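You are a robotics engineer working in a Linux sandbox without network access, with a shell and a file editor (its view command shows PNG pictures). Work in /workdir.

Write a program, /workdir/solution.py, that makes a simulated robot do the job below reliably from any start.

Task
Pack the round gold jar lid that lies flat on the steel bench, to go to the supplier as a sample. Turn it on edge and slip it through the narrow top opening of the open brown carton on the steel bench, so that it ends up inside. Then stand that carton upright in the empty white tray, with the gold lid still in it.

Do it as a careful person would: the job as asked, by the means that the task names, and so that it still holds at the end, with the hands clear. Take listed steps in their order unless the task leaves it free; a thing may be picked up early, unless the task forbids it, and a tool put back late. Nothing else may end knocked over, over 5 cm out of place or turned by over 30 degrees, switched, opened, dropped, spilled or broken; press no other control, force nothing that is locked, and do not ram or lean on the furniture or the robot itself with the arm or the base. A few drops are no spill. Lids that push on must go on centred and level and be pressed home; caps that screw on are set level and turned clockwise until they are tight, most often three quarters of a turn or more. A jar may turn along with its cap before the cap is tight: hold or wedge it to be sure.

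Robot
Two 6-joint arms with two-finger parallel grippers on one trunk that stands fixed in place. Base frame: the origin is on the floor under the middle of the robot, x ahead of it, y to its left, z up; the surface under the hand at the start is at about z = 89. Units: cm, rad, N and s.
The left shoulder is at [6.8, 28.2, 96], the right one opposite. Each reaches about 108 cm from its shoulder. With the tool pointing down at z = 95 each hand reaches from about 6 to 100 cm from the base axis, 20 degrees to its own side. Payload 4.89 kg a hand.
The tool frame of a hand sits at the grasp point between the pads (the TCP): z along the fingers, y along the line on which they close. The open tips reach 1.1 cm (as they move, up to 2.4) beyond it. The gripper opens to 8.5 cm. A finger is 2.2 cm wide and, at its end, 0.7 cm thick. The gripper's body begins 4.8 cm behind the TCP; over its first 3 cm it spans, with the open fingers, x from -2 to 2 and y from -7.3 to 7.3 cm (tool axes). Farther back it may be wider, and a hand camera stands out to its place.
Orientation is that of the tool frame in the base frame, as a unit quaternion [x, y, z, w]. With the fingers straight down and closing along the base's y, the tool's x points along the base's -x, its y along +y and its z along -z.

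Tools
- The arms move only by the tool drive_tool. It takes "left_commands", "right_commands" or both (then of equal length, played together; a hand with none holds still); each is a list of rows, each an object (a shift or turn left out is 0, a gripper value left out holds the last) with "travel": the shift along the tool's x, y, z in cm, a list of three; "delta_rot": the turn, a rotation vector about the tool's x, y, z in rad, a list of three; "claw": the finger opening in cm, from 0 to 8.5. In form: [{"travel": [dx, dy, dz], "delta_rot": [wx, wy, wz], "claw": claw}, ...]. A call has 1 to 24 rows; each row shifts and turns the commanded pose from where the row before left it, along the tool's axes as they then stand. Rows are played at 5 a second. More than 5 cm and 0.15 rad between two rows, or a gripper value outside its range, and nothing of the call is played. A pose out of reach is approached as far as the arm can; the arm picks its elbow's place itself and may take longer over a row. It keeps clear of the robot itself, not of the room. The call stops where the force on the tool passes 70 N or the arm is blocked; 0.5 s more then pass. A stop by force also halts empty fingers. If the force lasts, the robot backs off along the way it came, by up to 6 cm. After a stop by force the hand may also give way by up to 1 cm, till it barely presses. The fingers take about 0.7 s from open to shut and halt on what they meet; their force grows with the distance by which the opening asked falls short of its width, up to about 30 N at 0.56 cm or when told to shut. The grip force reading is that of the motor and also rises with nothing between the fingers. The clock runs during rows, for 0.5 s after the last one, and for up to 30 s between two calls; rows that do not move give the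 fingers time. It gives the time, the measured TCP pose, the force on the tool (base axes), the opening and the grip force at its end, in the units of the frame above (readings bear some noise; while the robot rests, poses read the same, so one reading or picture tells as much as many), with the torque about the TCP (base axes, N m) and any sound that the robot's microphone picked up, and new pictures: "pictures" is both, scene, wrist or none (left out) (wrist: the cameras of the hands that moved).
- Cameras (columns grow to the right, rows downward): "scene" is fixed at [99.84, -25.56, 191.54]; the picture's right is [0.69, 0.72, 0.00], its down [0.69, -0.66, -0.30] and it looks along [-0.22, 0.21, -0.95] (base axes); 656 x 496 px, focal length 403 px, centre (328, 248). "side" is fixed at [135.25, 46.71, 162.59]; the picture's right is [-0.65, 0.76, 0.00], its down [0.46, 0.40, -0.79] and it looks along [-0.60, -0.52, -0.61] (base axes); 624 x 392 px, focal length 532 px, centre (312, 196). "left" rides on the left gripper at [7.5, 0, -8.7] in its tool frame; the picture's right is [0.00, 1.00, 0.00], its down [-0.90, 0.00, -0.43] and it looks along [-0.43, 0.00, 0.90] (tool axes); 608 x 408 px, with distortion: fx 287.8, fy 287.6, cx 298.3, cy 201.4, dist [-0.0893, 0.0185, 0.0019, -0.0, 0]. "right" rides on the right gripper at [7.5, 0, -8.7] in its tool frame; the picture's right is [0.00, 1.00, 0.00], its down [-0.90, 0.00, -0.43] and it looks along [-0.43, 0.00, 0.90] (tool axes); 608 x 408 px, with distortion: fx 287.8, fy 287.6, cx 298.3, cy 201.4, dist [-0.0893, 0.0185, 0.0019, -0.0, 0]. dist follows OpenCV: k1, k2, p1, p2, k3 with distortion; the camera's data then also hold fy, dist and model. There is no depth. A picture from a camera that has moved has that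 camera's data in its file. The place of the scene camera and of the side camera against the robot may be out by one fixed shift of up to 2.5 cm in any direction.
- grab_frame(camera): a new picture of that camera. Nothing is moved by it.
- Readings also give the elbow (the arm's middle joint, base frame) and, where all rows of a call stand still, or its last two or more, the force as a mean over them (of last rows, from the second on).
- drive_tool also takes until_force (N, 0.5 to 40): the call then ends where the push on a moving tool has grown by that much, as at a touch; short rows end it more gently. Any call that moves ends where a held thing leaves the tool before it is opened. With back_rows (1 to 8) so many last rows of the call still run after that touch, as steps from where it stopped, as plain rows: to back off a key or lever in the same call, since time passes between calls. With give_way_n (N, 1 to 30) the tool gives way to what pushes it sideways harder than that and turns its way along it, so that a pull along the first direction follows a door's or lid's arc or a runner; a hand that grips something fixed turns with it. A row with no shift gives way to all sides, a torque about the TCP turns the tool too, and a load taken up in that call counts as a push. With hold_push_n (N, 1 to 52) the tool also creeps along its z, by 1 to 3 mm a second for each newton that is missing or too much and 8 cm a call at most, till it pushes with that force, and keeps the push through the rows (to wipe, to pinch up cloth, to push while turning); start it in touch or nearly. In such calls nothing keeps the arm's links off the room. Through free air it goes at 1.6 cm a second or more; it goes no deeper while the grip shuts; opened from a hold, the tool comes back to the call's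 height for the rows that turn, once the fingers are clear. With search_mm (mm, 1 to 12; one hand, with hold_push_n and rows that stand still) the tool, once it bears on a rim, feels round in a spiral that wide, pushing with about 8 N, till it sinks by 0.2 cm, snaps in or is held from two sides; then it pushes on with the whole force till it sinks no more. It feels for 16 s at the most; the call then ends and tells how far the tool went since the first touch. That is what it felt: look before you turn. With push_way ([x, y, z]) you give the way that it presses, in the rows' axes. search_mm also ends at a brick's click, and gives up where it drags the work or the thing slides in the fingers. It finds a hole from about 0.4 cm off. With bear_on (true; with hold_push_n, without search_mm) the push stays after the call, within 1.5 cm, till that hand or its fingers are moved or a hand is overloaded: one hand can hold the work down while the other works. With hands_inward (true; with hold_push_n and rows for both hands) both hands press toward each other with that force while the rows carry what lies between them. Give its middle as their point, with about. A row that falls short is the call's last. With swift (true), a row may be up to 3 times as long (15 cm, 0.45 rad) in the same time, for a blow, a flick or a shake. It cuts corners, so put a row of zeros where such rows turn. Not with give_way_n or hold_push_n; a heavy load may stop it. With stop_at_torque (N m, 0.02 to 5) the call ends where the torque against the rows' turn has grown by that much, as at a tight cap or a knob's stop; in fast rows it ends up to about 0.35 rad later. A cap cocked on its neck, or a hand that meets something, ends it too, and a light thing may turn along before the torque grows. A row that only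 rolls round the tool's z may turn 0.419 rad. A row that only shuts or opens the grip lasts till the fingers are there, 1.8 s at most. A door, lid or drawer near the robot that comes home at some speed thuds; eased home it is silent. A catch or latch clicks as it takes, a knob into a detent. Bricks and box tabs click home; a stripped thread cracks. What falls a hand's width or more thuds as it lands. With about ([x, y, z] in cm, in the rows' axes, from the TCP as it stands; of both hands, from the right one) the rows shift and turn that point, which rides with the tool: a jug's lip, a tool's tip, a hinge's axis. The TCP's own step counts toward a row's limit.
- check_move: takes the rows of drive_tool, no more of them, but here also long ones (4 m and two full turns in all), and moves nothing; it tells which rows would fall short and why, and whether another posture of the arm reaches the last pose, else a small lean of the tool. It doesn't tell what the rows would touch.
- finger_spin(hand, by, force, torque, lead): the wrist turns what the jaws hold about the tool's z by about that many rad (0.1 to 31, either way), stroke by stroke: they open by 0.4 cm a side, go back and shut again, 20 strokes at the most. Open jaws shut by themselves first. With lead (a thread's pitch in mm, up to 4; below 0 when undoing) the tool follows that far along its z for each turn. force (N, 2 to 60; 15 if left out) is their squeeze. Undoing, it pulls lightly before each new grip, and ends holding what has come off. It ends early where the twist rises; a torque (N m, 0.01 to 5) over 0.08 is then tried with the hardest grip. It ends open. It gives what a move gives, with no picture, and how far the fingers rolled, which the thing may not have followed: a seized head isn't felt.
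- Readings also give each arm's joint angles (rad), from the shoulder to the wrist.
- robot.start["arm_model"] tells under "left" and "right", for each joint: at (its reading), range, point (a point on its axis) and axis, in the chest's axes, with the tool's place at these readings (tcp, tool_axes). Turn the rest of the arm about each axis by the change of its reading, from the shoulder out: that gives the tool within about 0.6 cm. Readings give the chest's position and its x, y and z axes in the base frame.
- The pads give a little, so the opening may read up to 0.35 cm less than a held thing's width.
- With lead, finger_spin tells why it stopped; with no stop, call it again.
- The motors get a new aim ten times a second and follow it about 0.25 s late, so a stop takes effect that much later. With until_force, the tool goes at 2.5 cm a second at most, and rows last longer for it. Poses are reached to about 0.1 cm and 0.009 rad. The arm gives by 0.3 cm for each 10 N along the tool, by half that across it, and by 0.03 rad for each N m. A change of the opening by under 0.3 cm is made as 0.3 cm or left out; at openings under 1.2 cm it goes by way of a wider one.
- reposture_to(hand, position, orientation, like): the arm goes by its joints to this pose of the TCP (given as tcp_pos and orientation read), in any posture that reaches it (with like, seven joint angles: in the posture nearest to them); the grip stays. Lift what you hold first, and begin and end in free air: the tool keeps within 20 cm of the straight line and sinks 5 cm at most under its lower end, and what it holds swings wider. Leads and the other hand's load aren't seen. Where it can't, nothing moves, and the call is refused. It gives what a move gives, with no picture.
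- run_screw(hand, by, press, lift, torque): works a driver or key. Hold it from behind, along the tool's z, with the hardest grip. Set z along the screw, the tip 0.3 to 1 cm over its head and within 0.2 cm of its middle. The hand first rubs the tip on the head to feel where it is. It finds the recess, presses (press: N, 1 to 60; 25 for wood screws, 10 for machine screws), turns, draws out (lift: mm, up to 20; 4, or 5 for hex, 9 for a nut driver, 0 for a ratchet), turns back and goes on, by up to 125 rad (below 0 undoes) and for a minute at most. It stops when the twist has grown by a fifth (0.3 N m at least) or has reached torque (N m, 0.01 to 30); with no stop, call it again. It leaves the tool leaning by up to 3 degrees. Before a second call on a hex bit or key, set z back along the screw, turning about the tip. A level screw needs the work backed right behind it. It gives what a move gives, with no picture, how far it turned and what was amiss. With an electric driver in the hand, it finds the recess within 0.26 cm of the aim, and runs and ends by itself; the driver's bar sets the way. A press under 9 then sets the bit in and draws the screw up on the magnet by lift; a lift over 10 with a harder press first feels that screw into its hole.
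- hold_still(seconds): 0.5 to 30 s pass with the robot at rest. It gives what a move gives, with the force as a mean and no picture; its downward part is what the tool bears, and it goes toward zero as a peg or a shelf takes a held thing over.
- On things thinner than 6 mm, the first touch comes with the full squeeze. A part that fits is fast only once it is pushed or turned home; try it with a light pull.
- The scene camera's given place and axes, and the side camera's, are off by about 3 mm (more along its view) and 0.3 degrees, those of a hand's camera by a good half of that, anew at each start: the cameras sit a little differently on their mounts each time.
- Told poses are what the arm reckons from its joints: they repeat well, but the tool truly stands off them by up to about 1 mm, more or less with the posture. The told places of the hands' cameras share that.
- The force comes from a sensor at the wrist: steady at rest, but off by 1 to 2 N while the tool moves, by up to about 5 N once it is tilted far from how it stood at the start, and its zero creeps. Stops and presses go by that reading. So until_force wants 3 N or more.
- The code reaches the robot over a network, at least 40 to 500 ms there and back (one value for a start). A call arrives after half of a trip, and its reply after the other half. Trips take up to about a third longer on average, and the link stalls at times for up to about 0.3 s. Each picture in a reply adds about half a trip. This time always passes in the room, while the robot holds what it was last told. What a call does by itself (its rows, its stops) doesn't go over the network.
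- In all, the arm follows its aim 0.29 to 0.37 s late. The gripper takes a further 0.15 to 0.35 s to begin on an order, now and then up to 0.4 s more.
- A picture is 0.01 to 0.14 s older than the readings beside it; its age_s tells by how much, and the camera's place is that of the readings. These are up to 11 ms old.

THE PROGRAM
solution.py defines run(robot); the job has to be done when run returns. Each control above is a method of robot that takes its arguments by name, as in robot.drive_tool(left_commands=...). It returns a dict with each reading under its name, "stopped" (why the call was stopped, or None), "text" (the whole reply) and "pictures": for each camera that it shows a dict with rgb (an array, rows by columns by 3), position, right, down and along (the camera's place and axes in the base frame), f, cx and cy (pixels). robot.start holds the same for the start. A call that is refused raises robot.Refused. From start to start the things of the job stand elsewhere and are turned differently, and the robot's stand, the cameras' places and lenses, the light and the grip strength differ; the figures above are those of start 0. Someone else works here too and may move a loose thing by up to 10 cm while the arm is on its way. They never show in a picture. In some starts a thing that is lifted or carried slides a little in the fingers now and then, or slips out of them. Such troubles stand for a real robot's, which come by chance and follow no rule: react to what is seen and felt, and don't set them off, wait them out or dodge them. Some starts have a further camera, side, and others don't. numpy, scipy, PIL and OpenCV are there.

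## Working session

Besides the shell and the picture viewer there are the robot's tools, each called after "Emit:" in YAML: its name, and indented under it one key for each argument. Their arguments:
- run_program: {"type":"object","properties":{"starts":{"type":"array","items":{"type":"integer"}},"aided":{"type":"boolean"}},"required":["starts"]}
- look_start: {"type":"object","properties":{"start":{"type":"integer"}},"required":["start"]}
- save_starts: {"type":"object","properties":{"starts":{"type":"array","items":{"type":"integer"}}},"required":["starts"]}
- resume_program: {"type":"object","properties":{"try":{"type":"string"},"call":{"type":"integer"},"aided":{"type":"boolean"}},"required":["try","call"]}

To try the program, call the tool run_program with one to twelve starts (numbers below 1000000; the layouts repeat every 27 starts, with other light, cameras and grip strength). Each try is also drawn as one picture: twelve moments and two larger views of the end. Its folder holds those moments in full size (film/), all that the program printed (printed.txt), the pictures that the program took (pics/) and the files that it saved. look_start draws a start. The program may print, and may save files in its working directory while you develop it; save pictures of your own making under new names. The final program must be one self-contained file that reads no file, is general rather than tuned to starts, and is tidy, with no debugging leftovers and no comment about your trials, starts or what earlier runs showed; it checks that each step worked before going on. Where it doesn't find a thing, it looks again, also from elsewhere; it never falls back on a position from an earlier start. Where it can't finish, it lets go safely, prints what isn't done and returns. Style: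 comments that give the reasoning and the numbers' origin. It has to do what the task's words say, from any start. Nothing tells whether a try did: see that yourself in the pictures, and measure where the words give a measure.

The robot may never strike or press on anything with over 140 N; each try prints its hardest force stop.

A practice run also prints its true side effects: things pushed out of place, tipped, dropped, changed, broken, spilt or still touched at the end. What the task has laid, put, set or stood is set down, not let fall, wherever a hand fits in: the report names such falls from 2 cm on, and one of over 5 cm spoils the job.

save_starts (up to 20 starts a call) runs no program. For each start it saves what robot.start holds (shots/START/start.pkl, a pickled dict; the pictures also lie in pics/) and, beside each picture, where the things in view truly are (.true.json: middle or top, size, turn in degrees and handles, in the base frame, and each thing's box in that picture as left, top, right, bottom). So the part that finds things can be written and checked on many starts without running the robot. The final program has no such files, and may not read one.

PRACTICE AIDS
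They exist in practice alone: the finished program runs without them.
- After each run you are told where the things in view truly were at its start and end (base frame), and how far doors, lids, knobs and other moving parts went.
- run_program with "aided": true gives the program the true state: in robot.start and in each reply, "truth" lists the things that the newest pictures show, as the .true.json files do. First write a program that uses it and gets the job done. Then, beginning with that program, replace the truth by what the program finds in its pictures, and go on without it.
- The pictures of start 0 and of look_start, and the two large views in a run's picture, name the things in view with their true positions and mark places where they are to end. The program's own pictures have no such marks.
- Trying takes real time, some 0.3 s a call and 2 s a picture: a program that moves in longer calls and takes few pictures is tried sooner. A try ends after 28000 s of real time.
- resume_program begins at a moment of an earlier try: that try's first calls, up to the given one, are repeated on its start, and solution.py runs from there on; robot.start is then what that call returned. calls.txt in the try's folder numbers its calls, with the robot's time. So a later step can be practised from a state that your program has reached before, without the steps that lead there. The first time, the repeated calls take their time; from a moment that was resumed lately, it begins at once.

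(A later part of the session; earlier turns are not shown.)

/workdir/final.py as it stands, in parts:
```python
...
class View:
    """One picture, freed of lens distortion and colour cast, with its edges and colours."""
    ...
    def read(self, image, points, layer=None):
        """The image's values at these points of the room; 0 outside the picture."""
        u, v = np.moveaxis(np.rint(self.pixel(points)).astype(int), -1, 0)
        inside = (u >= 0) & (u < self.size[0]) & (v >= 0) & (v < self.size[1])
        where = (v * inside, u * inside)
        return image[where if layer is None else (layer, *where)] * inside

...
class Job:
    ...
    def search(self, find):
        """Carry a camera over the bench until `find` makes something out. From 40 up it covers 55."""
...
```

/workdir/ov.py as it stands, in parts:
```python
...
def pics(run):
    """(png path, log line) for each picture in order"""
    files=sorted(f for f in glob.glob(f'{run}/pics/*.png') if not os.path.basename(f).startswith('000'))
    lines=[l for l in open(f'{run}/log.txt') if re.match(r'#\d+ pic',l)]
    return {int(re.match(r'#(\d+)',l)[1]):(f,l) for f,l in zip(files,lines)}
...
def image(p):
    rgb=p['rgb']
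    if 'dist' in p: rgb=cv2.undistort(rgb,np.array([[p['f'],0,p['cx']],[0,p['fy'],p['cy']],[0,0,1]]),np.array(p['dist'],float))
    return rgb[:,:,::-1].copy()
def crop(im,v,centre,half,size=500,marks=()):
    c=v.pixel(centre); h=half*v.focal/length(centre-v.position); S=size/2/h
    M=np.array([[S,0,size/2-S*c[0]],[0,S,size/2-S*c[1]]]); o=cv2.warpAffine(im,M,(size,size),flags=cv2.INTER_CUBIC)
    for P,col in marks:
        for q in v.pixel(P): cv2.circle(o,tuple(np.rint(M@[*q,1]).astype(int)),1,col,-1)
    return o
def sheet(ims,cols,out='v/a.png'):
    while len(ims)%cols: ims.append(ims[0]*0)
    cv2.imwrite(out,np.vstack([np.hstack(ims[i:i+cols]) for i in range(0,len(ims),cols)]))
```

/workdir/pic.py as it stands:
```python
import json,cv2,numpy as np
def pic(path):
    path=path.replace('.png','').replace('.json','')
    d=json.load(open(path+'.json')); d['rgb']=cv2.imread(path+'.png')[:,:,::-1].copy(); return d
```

```bash
cd /workdir && cat src/c_move.py && cat src/z_dev.py && cat shw.py lg.sh sm.py
```

```text
# ---------------------------------------------------------------- moving
#
# A hand's pose is (x, y, z, yaw, pitch): the jaws always close along a level line. Yaw is the
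# heading of the camera's side. At pitch 0 the fingers point down; with a positive pitch they
# point towards the camera's side, so that the camera comes to ride on top.

# Room to spare, in cm: less than TIGHT rules a move out, more than ROOMY brings nothing.
TIGHT, ROOMY = 0.8, 3.5


def tool_axes(poses):
    """The tool's x, y and z as columns."""
    side, sin, cos = heading(poses[..., 3]), np.sin(poses[..., 4:]), np.cos(poses[..., 4:])
    return np.stack([side * cos + UP * sin, np.cross(side, UP), side * sin - UP * cos], -1)


def pose_for(place, point, yaw, pitch):
    """The pose that brings this point of the tool's frame to that place."""
    pose = np.array([*place, yaw, pitch])
    pose[:3] -= tool_axes(pose) @ point
    return pose


def raised(poses, by):
    return poses + (0, 0, by, 0, 0)


def drawn_back(poses, by):
    """Poses moved back along the fingers."""
    return poses - by * np.concatenate([tool_axes(poses)[..., 2], 0 * poses[..., 3:]], -1)


def sampled(waypoints, step=2.0, turn=0.1):
    """Poses on the straight lines through the waypoints, no more than step and turn apart."""
    poses = [waypoints[0]]
    for a, b in zip(waypoints, waypoints[1:]):
        count = int(np.ceil(max(length((b - a)[:3]) / step, length((b - a)[3:]) / turn)))
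        poses += list(np.linspace(a, b, count + 1)[1:])
    return np.array(poses)


def hand_balls(opening, load):
    """Balls (x, y, z, radius) in the tool's frame that cover the hand and what it holds."""
    half = opening / 2
    pad = grid((-0.65, 0.65), [half + 0.35], (1.3, 0.1, -1.1), [0.7])
    jaw = np.vstack([pad, (0, half + 1.8, -3.2, 1.9), (0, 5.2, -6.8, 2.1)])     # pad and linkage
    body = [(0, 0, -7, 2.4), (-4.2, 0, -10.1, 2.4), (8.4, 0, -10.2, 2.6),       # palm, plug, camera
            (0, 0, -13, 4), (0, 0, -18, 4)]
    return np.vstack([jaw, jaw * (1, -1, 1, 1), body, *(load.balls if load else [])])


class Hand:
    """One arm: where its links lie for a pose of the tool, and the calls that move it."""

    ARM_RADII = np.array([7.5, 6, 5.5, 5.5, 5.5, 5.5, 6, 5.5, 5.5, 5])      # elbow to wrist

    def __init__(self, robot, name):
        self.robot, self.name, self.reply = robot, name, robot.start
        self.load, self.stuck_at = None, []     # what it holds; the poses at which it could not go on
        model, chest = robot.start["arm_model"][name], np.array(robot.start["chest position"])
        self.base, shoulder, _, elbow, wrist_1, wrist_2, _ = chest + model["point"]
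        across, fingers = np.array(model["axis"][1]), np.array(model["tool_axes"][2])
        self.hand_length = (chest + model["tcp"] - wrist_2) @ fingers
        wrist = chest + model["tcp"] - self.hand_length * fingers
        self.upper, self.fore, self.link = (length(np.cross(v, across)) for v in (
            elbow - shoulder, wrist_1 - elbow, wrist - wrist_1))
        self.offset = (wrist - self.base) @ across
        self.roll_limit = model["range"][6][1]
        # It waits high up on its own side, from where its camera overlooks the bench.
        self.park = np.array([54, 1.07 * self.base[1], BENCH + 39,
                              np.pi - 0.55 * np.sign(self.base[1]), -0.3])

    @property
    def opening(self):
        return self.reply[self.name + "_opening"]

    @property
    def axes(self):
        return Rotation.from_quat(self.reply[self.name + "_orientation"]).as_matrix()

    @property
    def pose(self):
        side, fingers = np.cross(UP, self.axes[:, 1]), self.axes[:, 2]
        return np.array([*self.reply[self.name + "_tcp_pos"], np.arctan2(side[1], side[0]),
                         np.arctan2(fingers @ side, -fingers[2])])

    def balls(self):
        """Balls round the hand and its load, where they now are in the room."""
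        balls = hand_balls(self.opening, self.load)
        return np.column_stack([self.pose[:3] + balls[:, :3] @ self.axes.T, balls[:, 3]])

    def links(self, poses):
        """The middles of the arm's balls, how far it is from full stretch, and the wrist's roll.

        Shoulder, elbow and first wrist joint turn in one upright plane, the wrist lies beside
        that plane by a fixed offset, and the elbow is up.
        """
        x, _, z = np.moveaxis(tool_axes(poses), -1, 0)
        wrist = poses[:, :3] - self.hand_length * z - self.base
        share = np.clip(self.offset / length(wrist[:, :2]), -1, 1)
        across = heading(np.arctan2(wrist[:, 1], wrist[:, 0]) + np.arccos(share))
        link = unit(np.cross(z, across))
        wrist_2 = wrist - self.link * link
        wrist_1 = wrist_2 - self.offset * across
        span = length(wrist_1)[:, None]
        along = np.clip((self.upper ** 2 + span ** 2 - self.fore ** 2) / (2 * span), 0, self.upper)
        elbow = (along * wrist_1 + np.sqrt(self.upper ** 2 - along ** 2) * np.cross(wrist_1, across)) / span
        middles = [elbow + (wrist_1 - elbow) * s for s in np.linspace(0, 1, 7)]
        middles += [(wrist_1 + wrist_2) / 2, wrist_2, wrist]
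        roll = np.arctan2((z * np.cross(x, link)).sum(1), -(x * link).sum(1))
        return self.base + np.stack(middles, 1), self.upper + self.fore - span[:, 0], roll

    def ease(self, poses, things, opening=8.5, load=None):
        """For each pose the least room, in cm: to the things, the bench, the own arm or a limit."""
        arm, stretch, roll = self.links(poses)
        ease = np.min([(arm[..., 2] - self.ARM_RADII).min(1) - BENCH, 2 * (stretch - 0.2),
                       20 * (self.roll_limit - 0.04 - np.abs(roll))], 0)
        open_ = ease > 0
        arm, poses = arm[open_], poses[open_]
        balls = hand_balls(opening, load or self.load)
        hand = poses[:, None, :3] + balls[:, :3] @ tool_axes(poses).transpose(0, 2, 1)
        gaps = [things.query(middles, distance_upper_bound=radii.max() + ROOMY)[0] - radii
                for middles, radii in ((arm, self.ARM_RADII), (hand, balls[:, 3]))]
        # The robot's own guard lets the balls come 1 nearer to the forearm, but stops the jaws' 1.2 sooner.
        radii = balls[:, 3] + np.where(np.abs(balls[:, 1]) > 5, 1.2, -1)
        gaps.append((length(hand[:, :, None] - arm[:, None, :7]) - self.ARM_RADII[:7]).min(2) - radii)
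        ease[open_] = np.minimum(ease[open_], np.hstack(gaps).min(1))
        return np.minimum(ease, ROOMY)

    def effort(self, start, goal):
        """A cost of the move. Its length only decides between about equally roomy plans.

        A goal near a pose at which the arm got stuck costs more than any room makes up for;
        there a turn counts by the way of the wrist, which lies 20 behind the fingers.
        """
        roll = self.links(np.array([start, goal]))[2]
        stuck = sum(length((goal - p)[:3]) + 20 * length(wrapped((goal - p)[3:])) < 18 for p in self.stuck_at)
        return 0.01 * length((goal - start)[:3]) + 0.2 * abs(roll[1] - roll[0]) + 2 * ROOMY * stuck

    def parked_surface(self):
        """Points on the parked arm, for the other arm to keep clear of."""
        balls = hand_balls(8.5, None)
        middles = np.vstack([self.links(self.park[None])[0][0],
                             self.park[:3] + balls[:, :3] @ tool_axes(self.park).T])
        radii = np.append(self.ARM_RADII, balls[:, 3]) + 2
        return (middles[:, None] + radii[:, None, None] * unit(grid(*[(-1, -0.3, 0.3, 1)] * 3))).reshape(-1, 3)

    def route(self, goal, things, opening):
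        """Waypoints to the goal: the plainest way with room to spare, or None.

        Detours go higher, nearer to the shoulder, or turn with the fingers pointing down.
        """
        start = self.pose
        wanted = self.ease(np.array([start, goal]), things, opening).min() - 0.2
        short = wrapped(goal[3] - start[3])
        best = (min(TIGHT, wanted), None)
        detours = [None, *itertools.product((0, 12), (0, 6, 14, 24), (1, 0))]
        for detour, turn in itertools.product(detours, (short, short - 2 * np.pi * np.sign(short))):
            way = np.array([start, goal])
            way[1, 3] = start[3] + turn
            if detour:
                nearer, higher, keep_pitch = detour
                above = way.copy()
                above[:, 2] = way[:, 2].max() + higher
                inner = above * (1, 1, 1, 1, keep_pitch)
                inner[:, :2] -= nearer * unit(inner[:, :2] - self.base[:2])
                way = np.array([way[0], above[0], *inner, above[1], way[1]] if not nearer
                               else [way[0], *inner, way[1]])
            ease = self.ease(sampled(way), things, opening).min()
            if ease >= wanted:
                return way
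            if ease > best[0]:
                best = (ease, way)
        return best[1]

    def drive(self, rows, **options):
        self.reply = self.robot.drive_tool(**{self.name + "_commands": rows}, **options)
        return self.reply["stopped"]

    def follow(self, waypoints, step=4.5, turn=0.13, opening=None, touch=None):
        """Go through the waypoints. With `touch` (N), tell whether a touch ended the move."""
        start = self.pose
        start[3] = waypoints[0][3] + wrapped(start[3] - waypoints[0][3])
        poses = sampled([start, *waypoints], step, turn)[1:]
        for first in range(0, len(poses), 24):
            rows, place, axes = [], self.pose[:3], self.axes
            for pose in poses[first:first + 24]:
                rows.append({"travel": ((pose[:3] - place) @ axes).tolist(),
                             "delta_rot": Rotation.from_matrix(axes.T @ tool_axes(pose)).as_rotvec().tolist()})
                place, axes = pose[:3], tool_axes(pose)
            if opening is not None:
                rows[0]["claw"] = opening
            stopped = self.drive(rows, **({"until_force": touch} if touch else {}))
            if stopped and touch and "force" in stopped:
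                return True
            if stopped and self.load:
                self.check_hold()
            # Poses are reached to 0.1 cm and 0.009 rad; long moves add a few times that.
            if stopped or length(self.pose[:3] - place) > 1.2 or np.abs(self.axes - axes).max() > 0.05:
                self.stuck_at.append(self.pose)
                raise Setback(f"the {self.name} hand did not arrive: {stopped or 'out of reach'}")
        return False

    def grip(self, opening):
        self.drive([{"claw": opening}] * 3)

    def holds(self):
        """The opening may read 0.35 under the load's width; jaws that shut on air show under 1 N."""
        return (self.load is not None and abs(self.opening - self.load.width) < 0.35
                and self.reply[self.name + "_grasp_force"] > 3)

    def check_hold(self):
        if not self.holds():
            raise Setback(f"the {self.load.name} is not between the fingers")

    def take(self, load, opening):
        self.grip(opening)
        self.load = load
        self.check_hold()

    def set_down(self, pose, opening):
        """Lower the load until it touches, which is expected at this pose, and let go."""
        self.check_hold()
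        if not self.follow([raised(pose, -1)], 0.3, touch=4):
            raise Setback(f"the {self.load.name} meets nothing to stand on")
        self.let_go(opening)

    def let_go(self, opening):
        self.load = None
        self.grip(opening)



# ================= development logging only
import time as _time
_LOG = open('log.txt', 'w'); _T = {}; _N = [0]
def _log(*a): print(*a, file=_LOG, flush=True)
def _r(v, n=2): return np.round(np.asarray(v, float), n).tolist()
class _Robot:
    def __init__(s, r): s.r = r; s.start = r.start; s.Refused = r.Refused; s.note(r.start)
    def note(s, reply):
        if reply.get('truth') is not None:
            _T.clear(); _T.update({t['name']: t for t in reply['truth']})
    def drive_tool(s, **k):
        _N[0] += 1; r = s.r.drive_tool(**k); h = 'left' if 'left_commands' in k else 'right'
        _log(f"#{_N[0]} t{r['time']} {h} n{len(k[h+'_commands'])} p{r[h+'_tcp_pos']} o{r[h+'_opening']} g{r[h+'_grasp_force']} F{r[h+'_wrist_force']} q3 {r[h+'_joint angles'][3]} q6 {r[h+'_joint angles'][6]}", r.get('heard') or '', r['stopped'] or '', 'SHORT: ' + r['text'][:300] if 'short' in r['text'] or 'out of reach' in r['text'] else '')
        return r
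    def grab_frame(s, **k):
        _N[0] += 1; r = s.r.grab_frame(**k); s.note(r)
        import glob as _g
        _log(f"#{_N[0]} pic {k['camera']}", *[f"{n}: {_T[n].get('centre') or _T[n].get('top')} y{_T[n].get('yaw')} t{_T[n].get('tilt')}" for n in ('lid', 'soap box', 'white drying tray') if n in _T])
        return r
    def __getattr__(s, n): return getattr(s.r, n)
def _wrap(name, show):
    f = globals()[name]
    def g(*a, **k):
        t = _time.process_time(); r = f(*a, **k); _log('   ', name, None if r is None else show(r, a), f'{_time.process_time()-t:.1f}s'); return r
    globals()[name] = g
def _err(p, n, key='centre'): return 'err %s' % _r(np.array(p[:2]) - _T[n][key][:2]) if n in _T else ''
_wrap('find_lid', lambda r, a: f"{_r(r)} {_err(r, 'lid')}")
_wrap('find_carton', lambda c, a: f"{_r(c.pose[:3])} y{np.degrees(wrapped(c.pose[3])):.0f} f{c.scorer(a[0])(c.pose[None])[0]:.2f} gold {c.gold_inside(a[0]):.2f} {_err(c.mouth, 'soap box')}")
_wrap('find_tray', lambda c, a: f"{_r(c.pose[:3])} y{np.degrees(wrapped(c.pose[3])):.0f} {_err(c.middle, 'white drying tray', 'top')}")
_wrap('find_cutter', lambda c, a: _r(c.pose))
_wrap('find_lid_on_edge', lambda r, a: f"{_r(r)} shift {(r - a[1]) @ heading(a[2]):.2f} true {_r((np.array(_T['lid']['centre']) - a[1]) @ np.array([heading(a[2]), heading(a[2] + np.pi / 2), UP]).T) if 'lid' in _T else ''}")
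_go = Job.begin
def _go2(s, plans, opening, purpose):
    _log('>>', purpose, len(plans), plans and (plans[0].hand.name, *[f'{k} {_r(x, 1 if k != "pitch" else 2)}' for k, x in vars(plans[0]).items() if k not in ('hand', 'start', 'cost', 'way')])); return _go(s, plans, opening, purpose)
Job.begin = _go2
_si = Setback.__init__
def _si2(s, m): _log('!! SETBACK', m); Exception.__init__(s, m)
Setback.__init__ = _si2
_run = run
def run(robot):
    _run(_Robot(robot))
from ov import *
# shw.py cols run:n run:n ...
ims=[]
for a in sys.argv[2:]:
    run,ns=a.split(':'); P=pics('runs/'+run)
    for n in ns.split(','):
        im=cv2.resize(image(pic(P[int(n)][0])),(456,306)); cv2.putText(im,f'{run[-3:]} #{n}',(5,18),0,.6,(0,0,255),2); ims.append(im)
sheet(ims,int(sys.argv[1]))
#!/bin/bash
# lg.sh run_start from to : compact log
f=/workdir/runs/$1/log.txt
awk -v a=${2:-0} -v b=${3:-999} '{ if ($0 ~ /^#/) {n=substr($1,2)+0} if (n>=a && n<=b) print }' $f | sed 's/white drying tray.*//; s/soap box/box/; s/ q3 .* q6 [-0-9.]*//; s/the force on the tool changed.*/TOUCH/; s/; the commanded pose.*//; s/ [0-9.]*s$//' | cut -c1-170
import sys,glob,re
for run in sorted(glob.glob('/workdir/runs/'+sys.argv[1])):
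    L=open(run+'/log.txt').read().split('\n'); o=[]; last=''
    for i,l in enumerate(L):
        if l.startswith('#'): last=l
        if l.startswith('!!'): o.append(last.split()[0]+' '+l[11:60])
        if 'find_' in l and ' None' in l and 'find_lid ' not in l and 'find_tray' not in l: o.append(last.split()[0]+l.split()[0]+'None')
        m=re.search(r'err \[(\S+), (\S+)\]',l)
        if m and 'pic s' not in last and max(abs(float(m[1])),abs(float(m[2])))>.6 and 'tray' not in l: o.append(f'{last.split()[0]} {l.split()[0]} err {m[1]},{m[2]}')
        if 'on_edge' in l and 'shift' in l:
            m=re.search(r'shift (\S+)() true \[([^,]*)',l)
            if m: o.append(f'edge d{float(m[1])-float(m[3]):.2f} f{m[2]}')
    print(run.split('/')[-1],'; '.join(o))
```

```bash
cd /workdir && ./lg.sh 018_start311 15 60; echo; ./lg.sh 018_start308 0 90 | head -150
```

```text
#15 t23.2 left n4 p[68.08, 21.2, 91.63] o7.04 g0.0 F[1.9, 1.1, 1.5]   
#16 t25.4 left n8 p[68.09, 21.12, 90.76] o7.04 g0.1 F[1.7, 1.4, 2.4]  stopped in row 8 (left hand): TOUCH
#17 t26.5 left n1 p[68.09, 21.12, 91.08] o7.04 g0.0 F[1.4, 1.4, 1.4]   
#18 t29.0 left n3 p[68.08, 21.11, 91.07] o4.68 g40.0 F[1.4, 1.3, 1.4]   
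#19 t33.4 left n18 p[67.97, 18.67, 94.03] o4.68 g40.2 F[-0.6, 0.3, 0.9]   
#20 t35.7 left n9 p[67.87, 18.67, 92.43] o4.68 g39.6 F[-0.6, 0.6, 1.2]  stopped in row 8 (left hand): TOUCH
#21 t37.5 left n3 p[67.87, 18.67, 92.43] o5.76 g0.0 F[-0.7, 0.6, 1.2]   
#22 t39.4 left n6 p[67.93, 19.97, 91.55] o5.76 g0.0 F[0.0, -0.3, 0.2]   
#23 pic left
    find_lid_on_edge [67.91, 19.85, 89.0] shift 0.20 true 
#24 t40.8 left n1 p[67.93, 19.89, 91.58] o5.76 g0.0 F[0.4, 0.3, 0.6]   
#25 t43.1 left n3 p[67.92, 19.88, 91.57] o4.68 g40.6 F[0.4, 0.2, 0.8]   
#26 t44.5 left n3 p[67.89, 19.88, 97.52] o4.68 g40.5 F[0.2, 0.1, -0.1]   
>> put the lid in 2 ('left', 'side 1.0', 'pitch 0.0', 'ease 3.5')
#27 t47.5 left n11 p[48.67, 19.18, 108.2] o4.68 g35.6 F[0.5, 0.2, 0.2]   
#28 pic left
    find_carton [48.97, 19.19, 99.0] y109 f0.53 gold 8.63 
#29 t49.3 left n2 p[48.98, 19.16, 104.44] o4.64 g35.0 F[-0.2, 0.5, 0.5]   
#30 pic left
    find_carton [48.95, 19.19, 99.0] y109 f0.60 gold 16.10 
#31 t52.2 left n7 p[48.92, 19.23, 101.38] o4.64 g35.7 F[0.4, -0.3, 1.5]   
#32 pic left
    find_carton [48.02, 18.85, 99.0] y109 f0.49 gold 15.85 
#33 t54.6 left n4 p[48.97, 19.25, 109.26] o4.64 g34.3 F[0.4, 0.3, -0.3]   
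>> put the lid in 2 ('left', 'side 1.0', 'pitch 0.0', 'ease 3.5')
#34 t55.5 left n1 p[48.0, 18.92, 108.36] o4.64 g34.4 F[0.0, 0.1, 0.4]   
#35 pic left
    find_carton [48.47, 19.05, 99.0] y109 f0.41 gold 12.88 
#36 t57.5 left n2 p[48.47, 18.95, 104.28] o4.64 g33.8 F[-0.2, -0.1, 1.1]   
#37 pic left
    find_carton [48.47, 18.97, 99.0] y108 f0.41 gold 17.16 
#38 t60.0 left n6 p[48.47, 18.95, 101.33] o4.64 g33.9 F[0.3, 0.2, 1.5]   
#39 pic left
    find_carton [45.08, 17.87, 99.0] y-72 f0.35 gold 3.95 
#40 t62.6 left n5 p[48.41, 18.97, 109.35] o4.64 g34.1 F[0.0, 0.5, -0.1]   
>> put the lid in 2 ('left', 'side -1.0', 'pitch 0.0', 'ease 3.5')
#41 t63.8 left n2 p[45.14, 17.91, 108.3] o4.64 g33.9 F[0.6, 0.1, 0.1]   
#42 pic left
    find_carton None
#43 pic scene
    find_carton None
#44 pic right
    find_carton None
#45 pic left
    find_carton None
#46 pic side
    find_carton [46.94, 20.0, 99.0] y113 f0.39 gold 0.00 
!! SETBACK things are not where they should be to put the lid in
#47 pic scene
    find_carton None
#48 pic right
    find_carton None
#49 pic left
    find_carton None
#50 pic side
    find_carton [46.98, 20.11, 99.0] y113 f0.39 gold 0.00 
#51 t71.1 left n5 p[45.13, 17.93, 115.32] o4.64 g34.0 F[0.1, 0.0, -0.1]   
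#52 t74.3 left n12 p[67.87, 19.97, 95.86] o4.64 g34.2 F[0.8, 0.5, 0.6]   
#53 t78.4 left n18 p[67.87, 20.01, 91.43] o4.64 g33.7 F[0.7, 0.6, 1.8]  stopped in row 17 (left hand): TOUCH
#54 t80.4 left n3 p[67.87, 20.0, 91.43] o8.52 g0.1 F[1.2, 0.3, 0.8]   
#55 t81.7 left n3 p[67.86, 20.0, 91.43] o8.52 g0.0 F[1.1, 0.5, 0.5]   
#56 t83.3 left n4 p[67.86, 20.03, 98.48] o8.52 g0.0 F[0.9, 0.3, 0.4]   
#57 t87.7 left n18 p[53.93, 45.01, 127.89] o8.52 g0.1 F[0.5, 0.3, -0.1]   
#58 pic scene
#59 pic right
#60 pic left

#1 t2.5 left n8 p[53.91, 44.96, 128.01] o8.52 g0.0 F[-0.8, 0.4, -0.7]   
#2 t4.5 right n6 p[53.97, -44.93, 128.0] o8.52 g0.0 F[0.5, -0.4, -0.9]   
#3 pic scene
#4 pic right
#5 pic left
#6 pic side
    find_cutter [104.4, 44.4, 89.0, 0.0, 0.0]
    find_tray [95.2, -43.4, 91.1] y8 
    find_tray [95.4, -42.8, 91.1] y6 
    find_carton [76.61, -1.24, 99.0] y-5 f0.42 gold 0.00 
    find_lid [74.85, 18.4, 89.0] 
>> look into the carton 46 ('right', 'ease 3.5')
#7 t12.6 right n13 p[73.37, 4.1, 108.08] o8.52 g0.1 F[-0.2, -0.4, 0.3]   
#8 pic right
    find_carton [77.33, -0.21, 99.0] y-5 f0.60 gold 0.00 
>> take the lid 19 ('left', 'yaw 4.6', 'foot [74.8, 18.4, 89.0]', 'turn -0.7', 'pitch -0.44', 'ease 3.5')
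#9 t17.6 right n13 p[54.0, -44.98, 127.88] o8.52 g0.1 F[0.6, -0.6, -0.7]   
#10 t22.2 left n19 p[75.49, 22.47, 99.22] o7.05 g0.0 F[0.2, -3.7, -0.9]   
#11 pic left
    find_lid [75.2, 18.45, 89.0] 
#12 t24.1 left n3 p[75.31, 19.55, 93.18] o7.05 g0.0 F[0.2, -4.3, -0.6]   
#13 pic left
    find_lid [75.15, 18.45, 89.0] 
#14 pic scene
    find_tray [95.2, -43.4, 91.1] y8 
#15 pic scene
    find_carton [76.61, -1.18, 99.0] y-6 f0.43 gold 0.00 
#16 t27.7 left n4 p[75.31, 19.56, 91.62] o7.05 g0.0 F[0.6, -4.6, -0.5]   
#17 t29.8 left n8 p[75.23, 19.57, 90.86] o7.05 g0.0 F[0.0, -4.9, 0.9]  stopped in row 7 (left hand): TOUCH
#18 t30.9 left n1 p[75.29, 19.58, 91.14] o7.05 g0.0 F[0.6, -4.3, -0.2]   
#19 t33.5 left n3 p[75.3, 19.58, 91.13] o4.68 g26.4 F[0.1, -4.2, 0.0]   
#20 t39.2 left n24 p[73.81, 17.44, 93.99] o4.68 g26.0 F[-1.6, 2.5, -0.8]   
#21 t41.5 left n9 p[73.8, 17.41, 92.49] o4.68 g26.1 F[-0.8, 1.8, -0.3]  stopped in row 8 (left hand): TOUCH
#22 t43.4 left n3 p[73.8, 17.41, 92.5] o5.68 g0.1 F[-1.2, 2.0, -0.9]   
#23 t44.9 left n3 p[74.83, 18.46, 91.8] o5.68 g0.1 F[-1.2, 1.6, -0.7]   
#24 pic left
    find_lid_on_edge [74.85, 18.4, 89.0] shift 0.00 true 
#25 t46.4 left n1 p[74.94, 18.48, 91.83] o5.68 g0.0 F[-1.1, 1.8, -0.8]   
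#26 t48.3 left n3 p[74.93, 18.48, 91.84] o4.72 g21.6 F[-0.8, 2.0, -0.2]   
#27 t49.8 left n3 p[74.91, 18.47, 97.75] o4.72 g21.6 F[-1.4, 2.0, -1.3]   
>> put the lid in 1 ('left', 'side 1.0', 'pitch -0.44', 'ease 3.5')
#28 t55.5 left n24 p[77.1, 1.46, 108.51] o4.72 g21.7 F[0.0, -1.6, 0.1]   
#29 t56.8 left n2 p[77.3, -0.27, 108.66] o4.72 g21.9 F[0.6, -0.9, -0.1]   
#30 pic left
    find_carton [76.96, -0.61, 99.0] y-5 f0.52 gold 0.00 
#31 t58.9 left n2 p[77.02, -0.71, 104.53] o4.72 g21.6 F[0.3, -1.8, 0.5]   
#32 pic left
    find_carton [77.01, -0.61, 99.0] y-5 f0.45 gold 0.00 
#33 t61.6 left n6 p[77.04, -0.7, 101.63] o4.72 g21.9 F[0.1, -1.5, 0.5]   
#34 pic left
    find_carton [76.98, -0.51, 99.0] y-6 f0.52 gold 0.00 
#35 t64.2 left n3 p[77.04, -0.69, 101.63] o5.32 g0.0 F[0.2, -1.7, 0.4]   
#36 t65.8 left n4 p[76.95, -0.7, 109.57] o5.32 g0.1 F[0.2, -1.4, 0.0]   
>> look into the carton 46 ('left', 'ease 3.5')
#37 t69.8 left n15 p[74.76, -2.65, 106.95] o8.52 g0.0 F[-0.7, 2.0, -1.3]   
#38 pic left
    find_carton [76.93, -0.33, 99.0] y-6 f0.63 gold 1.99 
>> carry the carton 46 ('right', 'side -1.0', 'lean 0.3', 'goal [92.2, -43.1, 97.0, -2.0, -0.3]', 'ease 3.5')
#39 t75.1 left n16 p[54.01, 44.92, 127.82] o8.52 g0.0 F[-0.3, 0.8, -0.4]   
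#40 t78.5 right n13 p[76.6, -2.25, 103.74] o8.52 g0.1 F[0.6, -1.2, -0.6]   
#41 pic right
    find_carton [77.26, -0.41, 99.0] y-5 f0.52 gold 0.00 
#42 t81.0 right n2 p[77.2, -1.6, 101.15] o8.52 g0.0 F[0.5, -0.5, -0.5]   
#43 pic right
    find_carton [77.26, -0.43, 99.0] y-5 f0.44 gold 0.00 
#44 t84.9 right n10 p[77.2, -0.49, 96.58] o8.52 g0.1 F[0.2, -0.8, -0.2]   
#45 t87.9 right n3 p[77.2, -0.45, 96.61] o7.28 g13.6 F[0.2, -0.8, -0.7]   
#46 t89.4 right n3 p[77.33, -0.41, 100.91] o7.28 g13.4 F[0.7, -0.4, -1.0]   
#47 t94.7 right n22 p[92.05, -43.26, 101.6] o7.28 g13.1 F[0.8, -0.6, -0.9]   
#48 pic scene
    find_tray [95.4, -43.3, 91.1] y7 
#49 t99.5 right n19 p[92.24, -43.17, 97.02] o7.28 g13.2 F[0.7, -0.2, 0.4]  stopped in row 18 (right hand): TOUCH
#50 t101.3 right n3 p[92.24, -43.17, 97.03] o8.48 g0.2 F[0.8, -0.5, -0.2]   
#51 t103.0 right n4 p[91.3, -45.03, 104.75] o8.48 g0.1 F[0.7, -0.6, -0.9]   
>> look into the carton 18 ('right', 'ease 3.5')
#52 t107.2 right n15 p[89.14, -37.87, 108.7] o8.48 g0.1 F[-0.2, -0.5, 0.3]   
#53 pic right
    find_carton [92.44, -42.97, 99.4] y-26 f0.60 gold 0.04 
#54 t111.5 right n13 p[53.96, -44.94, 128.04] o8.48 g0.0 F[0.5, -0.8, 0.2]   
#55 pic scene
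#56 pic right
#57 pic left
#58 pic side
    find_tray [95.3, -43.4, 91.1] y8 
    find_tray [95.4, -42.9, 91.1] y7 
    find_carton [91.91, -44.59, 99.4] y-25 f0.54 gold 0.00 
    find_lid None
>> search the bench 51 ('left', 'ease 3.5')
#59 t118.6 left n9 p[58.8, 27.08, 117.91] o8.52 g0.1 F[0.8, 1.7, -0.4]   
#60 pic left
    find_lid None
>> search the bench 76 ('left', 'ease 3.5')
#61 t121.4 left n7 p[57.12, -2.96, 118.03] o8.52 g0.1 F[-0.3, 1.8, -1.0]   
#62 pic left
    find_lid None
>> search the bench 51 ('right', 'ease 3.5')
#63 t126.0 left n12 p[54.04, 44.84, 128.17] o8.52 g0.1 F[-0.6, 0.3, 0.1]   
#64 t128.7 right n9 p[58.79, -27.03, 117.97] o8.48 g0.1 F[-0.5, -0.1, 1.1]   
#65 pic right
    find_lid None
>> search the bench 36 ('left', 'ease 3.5')
#66 t131.9 right n9 p[54.03, -44.92, 127.91] o8.48 g0.0 F[0.7, -0.6, -0.7]   
#67 t134.7 left n9 p[72.76, 27.04, 117.96] o8.52 g0.0 F[0.8, 1.3, -0.7]   
#68 pic left
    find_lid None
>> search the bench 36 ('left', 'ease 3.5')
#69 t138.0 left n9 p[69.88, -2.17, 117.99] o8.52 g0.1 F[-0.8, 2.5, -0.5]   
#70 pic left
    find_lid None
>> search the bench 36 ('right', 'ease 3.5')
#71 t142.5 left n15 p[54.13, 44.96, 127.85] o8.52 g0.0 F[-0.9, 0.1, -0.4]   
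#72 t145.2 right n9 p[72.8, -27.0, 117.98] o8.48 g0.0 F[-0.3, 0.0, 1.5]   
#73 pic right
    find_lid None
#74 t148.3 right n9 p[54.03, -44.98, 127.97] o8.48 g0.0 F[0.9, -1.0, -0.3]   
#75 pic scene
#76 pic right
#77 pic left
#78 pic side
    find_tray [95.2, -43.4, 91.1] y8 
    find_tray [95.3, -42.8, 91.1] y8 
    find_carton [91.95, -44.62, 99.4] y-25 f0.54 gold 0.00 
    find_lid None
```

```bash
cd /workdir && cat ov.py; ls runs | tail -15; ls runs/018_start308 runs/018_start308/pics | head -60
```

```text
import sys,glob,re,os
from final import *
from pic import pic
def pics(run):
    """(png path, log line) for each picture in order"""
    files=sorted(f for f in glob.glob(f'{run}/pics/*.png') if not os.path.basename(f).startswith('000'))
    lines=[l for l in open(f'{run}/log.txt') if re.match(r'#\d+ pic',l)]
    return {int(re.match(r'#(\d+)',l)[1]):(f,l) for f,l in zip(files,lines)}
def true(line,name):
    m=re.search(name+r': (\[.*?\]) y(\S+) t(\S+)',line)
    return m and (np.array(eval(m[1])),float(m[2]),m[3])
def image(p):
    rgb=p['rgb']
    if 'dist' in p: rgb=cv2.undistort(rgb,np.array([[p['f'],0,p['cx']],[0,p['fy'],p['cy']],[0,0,1]]),np.array(p['dist'],float))
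    return rgb[:,:,::-1].copy()
def crop(im,v,centre,half,size=500,marks=()):
    c=v.pixel(centre); h=half*v.focal/length(centre-v.position); S=size/2/h
    M=np.array([[S,0,size/2-S*c[0]],[0,S,size/2-S*c[1]]]); o=cv2.warpAffine(im,M,(size,size),flags=cv2.INTER_CUBIC)
    for P,col in marks:
        for q in v.pixel(P): cv2.circle(o,tuple(np.rint(M@[*q,1]).astype(int)),1,col,-1)
    return o
def sheet(ims,cols,out='v/a.png'):
    while len(ims)%cols: ims.append(ims[0]*0)
    cv2.imwrite(out,np.vstack([np.hstack(ims[i:i+cols]) for i in range(0,len(ims),cols)]))
017_start237
017_start242
017_start243
018_start300
018_start301
018_start302
018_start303
018_start304
018_start305
018_start306
018_start307
018_start308
018_start309
018_start310
018_start311
runs/018_start308:
calls.txt
film
film.png
log.txt
pics
printed.txt
solution.py

runs/018_start308/pics:
000_left.json
000_left.png
000_right.json
000_right.png
000_scene.json
000_scene.png
000_side.json
000_side.png
003_scene.json
003_scene.png
004_right.json
004_right.png
005_left.json
005_left.png
006_side.json
006_side.png
009_right.json
009_right.png
013_left.json
013_left.png
015_left.json
015_left.png
016_scene.json
016_scene.png
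017_scene.json
017_scene.png
029_left.json
029_left.png
036_left.json
036_left.png
038_left.json
038_left.png
041_left.json
041_left.png
046_left.json
046_left.png
050_right.json
050_right.png
053_right.json
053_right.png
060_scene.json
060_scene.png
067_right.json
067_right.png
069_scene.json
069_scene.png
070_right.json
070_right.png
071_left.json
071_left.png
```

```bash
cd /workdir && cat > t_in.py <<'E'
from ov import *
# t_in.py run:n ... crop at the mouth
ims=[]
for a in sys.argv[1:]:
    run,ns=a.split(':'); P=pics('runs/'+run); L=open(f'runs/{run}/log.txt').read().split('\n')
    for n in ns.split(','):
        p=pic(P[int(n)][0]); v=View(p); i=[k for k,l in enumerate(L) if l.startswith(f'#{n} pic')][0]
        m=np.array(eval(re.search(r'\[.*?\]',L[i+1])[0]))
        o=crop(image(p),v,m,5,400); o=np.clip((o/255.)**0.6*255,0,255).astype(np.uint8)
        cv2.putText(o,f'{run[-3:]} #{n} '+re.search(r'gold \S+',L[i+1])[0],(5,18),0,.6,(0,0,255),2); ims.append(o)
sheet(ims,min(4,len(ims)))
E
grep -n -A1 "pic" runs/018_start305/log.txt | grep -B1 "find_carton" | cut -c1-100 | head -40; python3 t_in.py 018_start308:8,38,53
```

```text
14:#8 pic left
15-    find_carton [48.66, 2.1, 99.0] y102 f0.56 gold 0.00  0.4s
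--
26:#15 pic scene
27-    find_carton [48.61, 2.12, 99.0] y101 f0.53 gold 0.00  0.4s
--
43:#29 pic left
44-    find_carton [48.43, 1.92, 99.0] y101 f0.60 gold 0.00  0.4s
--
46:#31 pic left
47-    find_carton [48.41, 2.12, 99.0] y101 f0.49 gold 0.02  0.4s
--
49:#33 pic left
50-    find_carton [48.43, 2.25, 99.0] y101 f0.42 gold 1.08  0.4s
--
55:#37 pic left
56-    find_carton [48.38, 1.95, 99.0] y102 f0.52 gold 0.06  0.4s
--
96:#60 pic left
97-    find_carton [48.44, 2.04, 99.0] y103 f0.40 gold 0.02  0.4s
--
99:#62 pic left
100-    find_carton [48.89, 1.94, 99.0] y102 f0.33 gold 0.00  0.4s
--
112:#72 pic left
113-    find_carton [70.38, -4.86, 99.4] y102 f0.57 gold 3.35  0.4s
```

View /workdir/v/a.png

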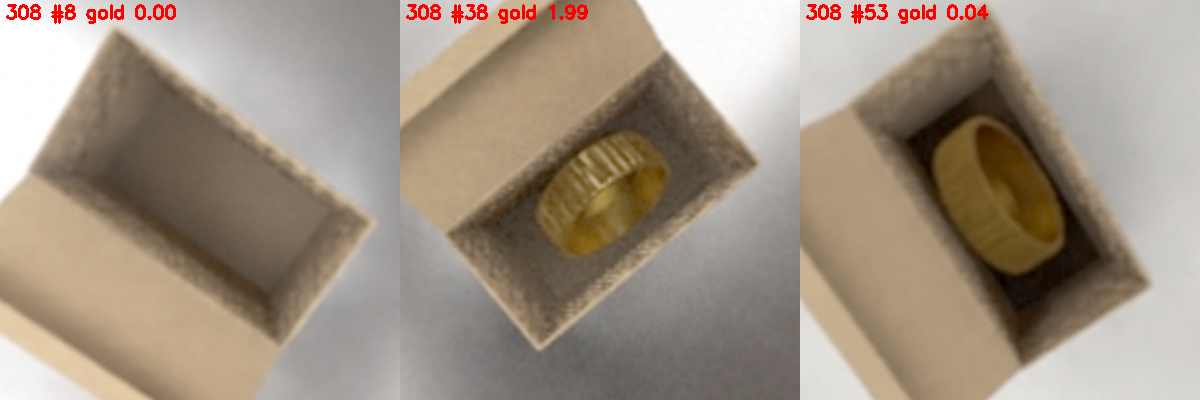

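```bash
cd /workdir && ./lg.sh 018_start300 22 48; python3 shw.py 3 018_start300:23,28,30,32,34,38
```

```text
#22 t38.8 left n18 p[78.29, 23.47, 93.99] o4.74 g25.2 F[-0.4, 0.5, -0.3]   
#23 t41.1 left n9 p[78.35, 23.41, 92.21] o4.74 g25.7 F[-0.8, 0.2, 1.3]  stopped in row 9 (left hand): TOUCH
#24 t42.8 left n3 p[78.35, 23.41, 92.21] o5.73 g0.0 F[-0.5, 0.4, 0.2]   
#25 t44.6 left n6 p[78.0, 24.77, 91.57] o5.73 g0.1 F[0.3, 0.0, 0.5]   
#26 pic left
    find_lid_on_edge [78.08, 24.6, 89.0] shift 0.20 true 
#27 t45.8 left n1 p[78.05, 24.64, 91.44] o5.73 g0.1 F[-0.5, 0.3, 0.9]   
#28 t48.0 left n3 p[78.05, 24.63, 91.44] o4.64 g25.5 F[-0.4, 0.4, 0.9]   
#29 t49.5 left n4 p[78.16, 24.58, 97.58] o4.64 g25.7 F[0.1, 0.5, 0.2]   
>> put the lid in 2 ('left', 'side -1.0', 'pitch 0.0', 'ease 3.5')
#30 t55.0 left n24 p[62.87, 6.97, 108.27] o4.67 g25.9 F[0.1, 0.5, -0.2]   
#31 t55.8 left n1 p[62.26, 6.14, 108.33] o4.67 g25.7 F[0.1, 0.6, 0.3]   
#32 pic left
    find_carton [61.99, 6.16, 99.0] y-121 f0.60 gold 0.00 
#33 t57.4 left n2 p[61.91, 6.14, 104.31] o4.67 g25.2 F[-0.5, -0.5, 0.8]   
#34 pic left
    find_carton [62.01, 6.16, 99.0] y-122 f0.56 gold 2.99 
#35 t59.6 left n6 p[62.08, 6.11, 101.83] o4.67 g25.7 F[-0.4, -0.2, 0.7]  stopped in row 6 (left hand): TOUCH
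#36 t61.3 left n4 p[61.92, 6.17, 109.3] o4.67 g25.8 F[-0.2, 0.4, -0.1]   
>> put the lid in 2 ('left', 'side -1.0', 'pitch 0.0', 'ease 3.5')
#37 t62.2 left n1 p[62.06, 6.16, 108.34] o4.67 g25.6 F[-0.3, 0.4, 0.3]   
#38 pic left
    find_carton [62.06, 6.18, 99.0] y-122 f0.61 gold 0.00 
#39 t63.8 left n2 p[62.02, 6.25, 104.38] o4.67 g26.2 F[-0.3, -0.5, 0.8]   
#40 pic left
    find_carton [62.01, 6.16, 99.0] y-122 f0.54 gold 1.70 
#41 t65.9 left n7 p[62.1, 6.14, 102.37] o4.67 g25.9 F[-0.2, 0.1, 1.0]  stopped in row 7 (left hand): TOUCH
#42 t67.3 left n4 p[61.99, 6.13, 109.35] o4.67 g26.1 F[-0.2, 0.7, -0.1]   
>> put the lid in 2 ('left', 'side -1.0', 'pitch 0.0', 'ease 3.5')
#43 t68.2 left n1 p[61.98, 6.15, 108.3] o4.67 g26.2 F[-0.8, 0.4, 0.4]   
#44 pic left
    find_carton [62.04, 6.16, 99.0] y-122 f0.60 gold 0.00 
#45 t69.8 left n2 p[62.04, 6.21, 104.31] o4.67 g25.7 F[-0.4, -0.1, 0.8]   
#46 pic left
    find_carton [62.09, 6.21, 99.0] y-122 f0.56 gold 0.54 
#47 t71.5 left n6 p[62.08, 6.21, 103.22] o4.67 g26.1 F[-0.4, 0.2, 0.0]  stopped in row 4 (left hand): TOUCH
#48 t72.9 left n4 p[62.02, 6.18, 109.29] o4.67 g25.8 F[-0.6, 0.3, -0.1]   
!! SETBACK the lid does not go into the mouthTraceback (most recent call last):
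  File "/workdir/shw.py", line 7, in <module>
    im=cv2.resize(image(pic(P[int(n)][0])),(456,306)); cv2.putText(im,f'{run[-3:]} #{n}',(5,18),0,.6,(0,0,255),2); ims.append(im)
                            ~^^^^^^^^
KeyError: 23
```

View /workdir/v/a.png

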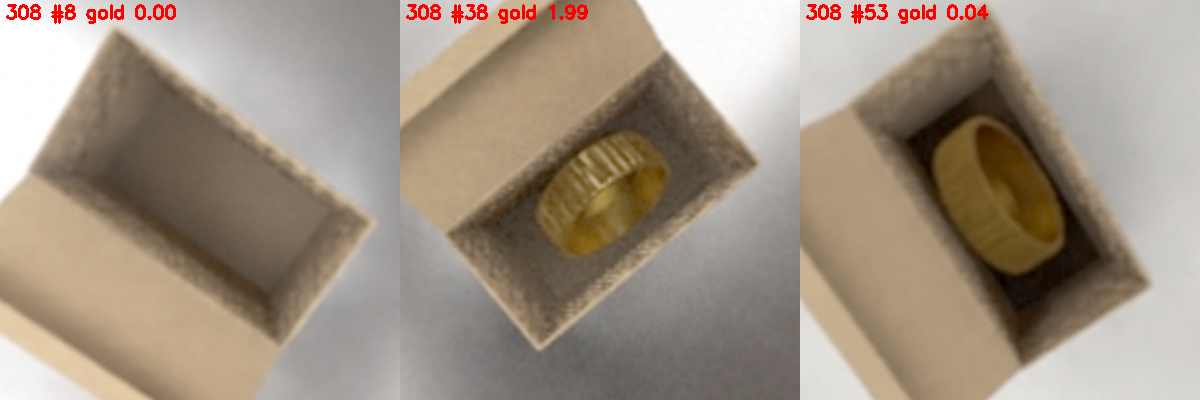

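```bash
cd /workdir && python3 shw.py 3 018_start300:26,32,34,38,40,46 018_start311:23,28,30
```

```text
(no output)
```

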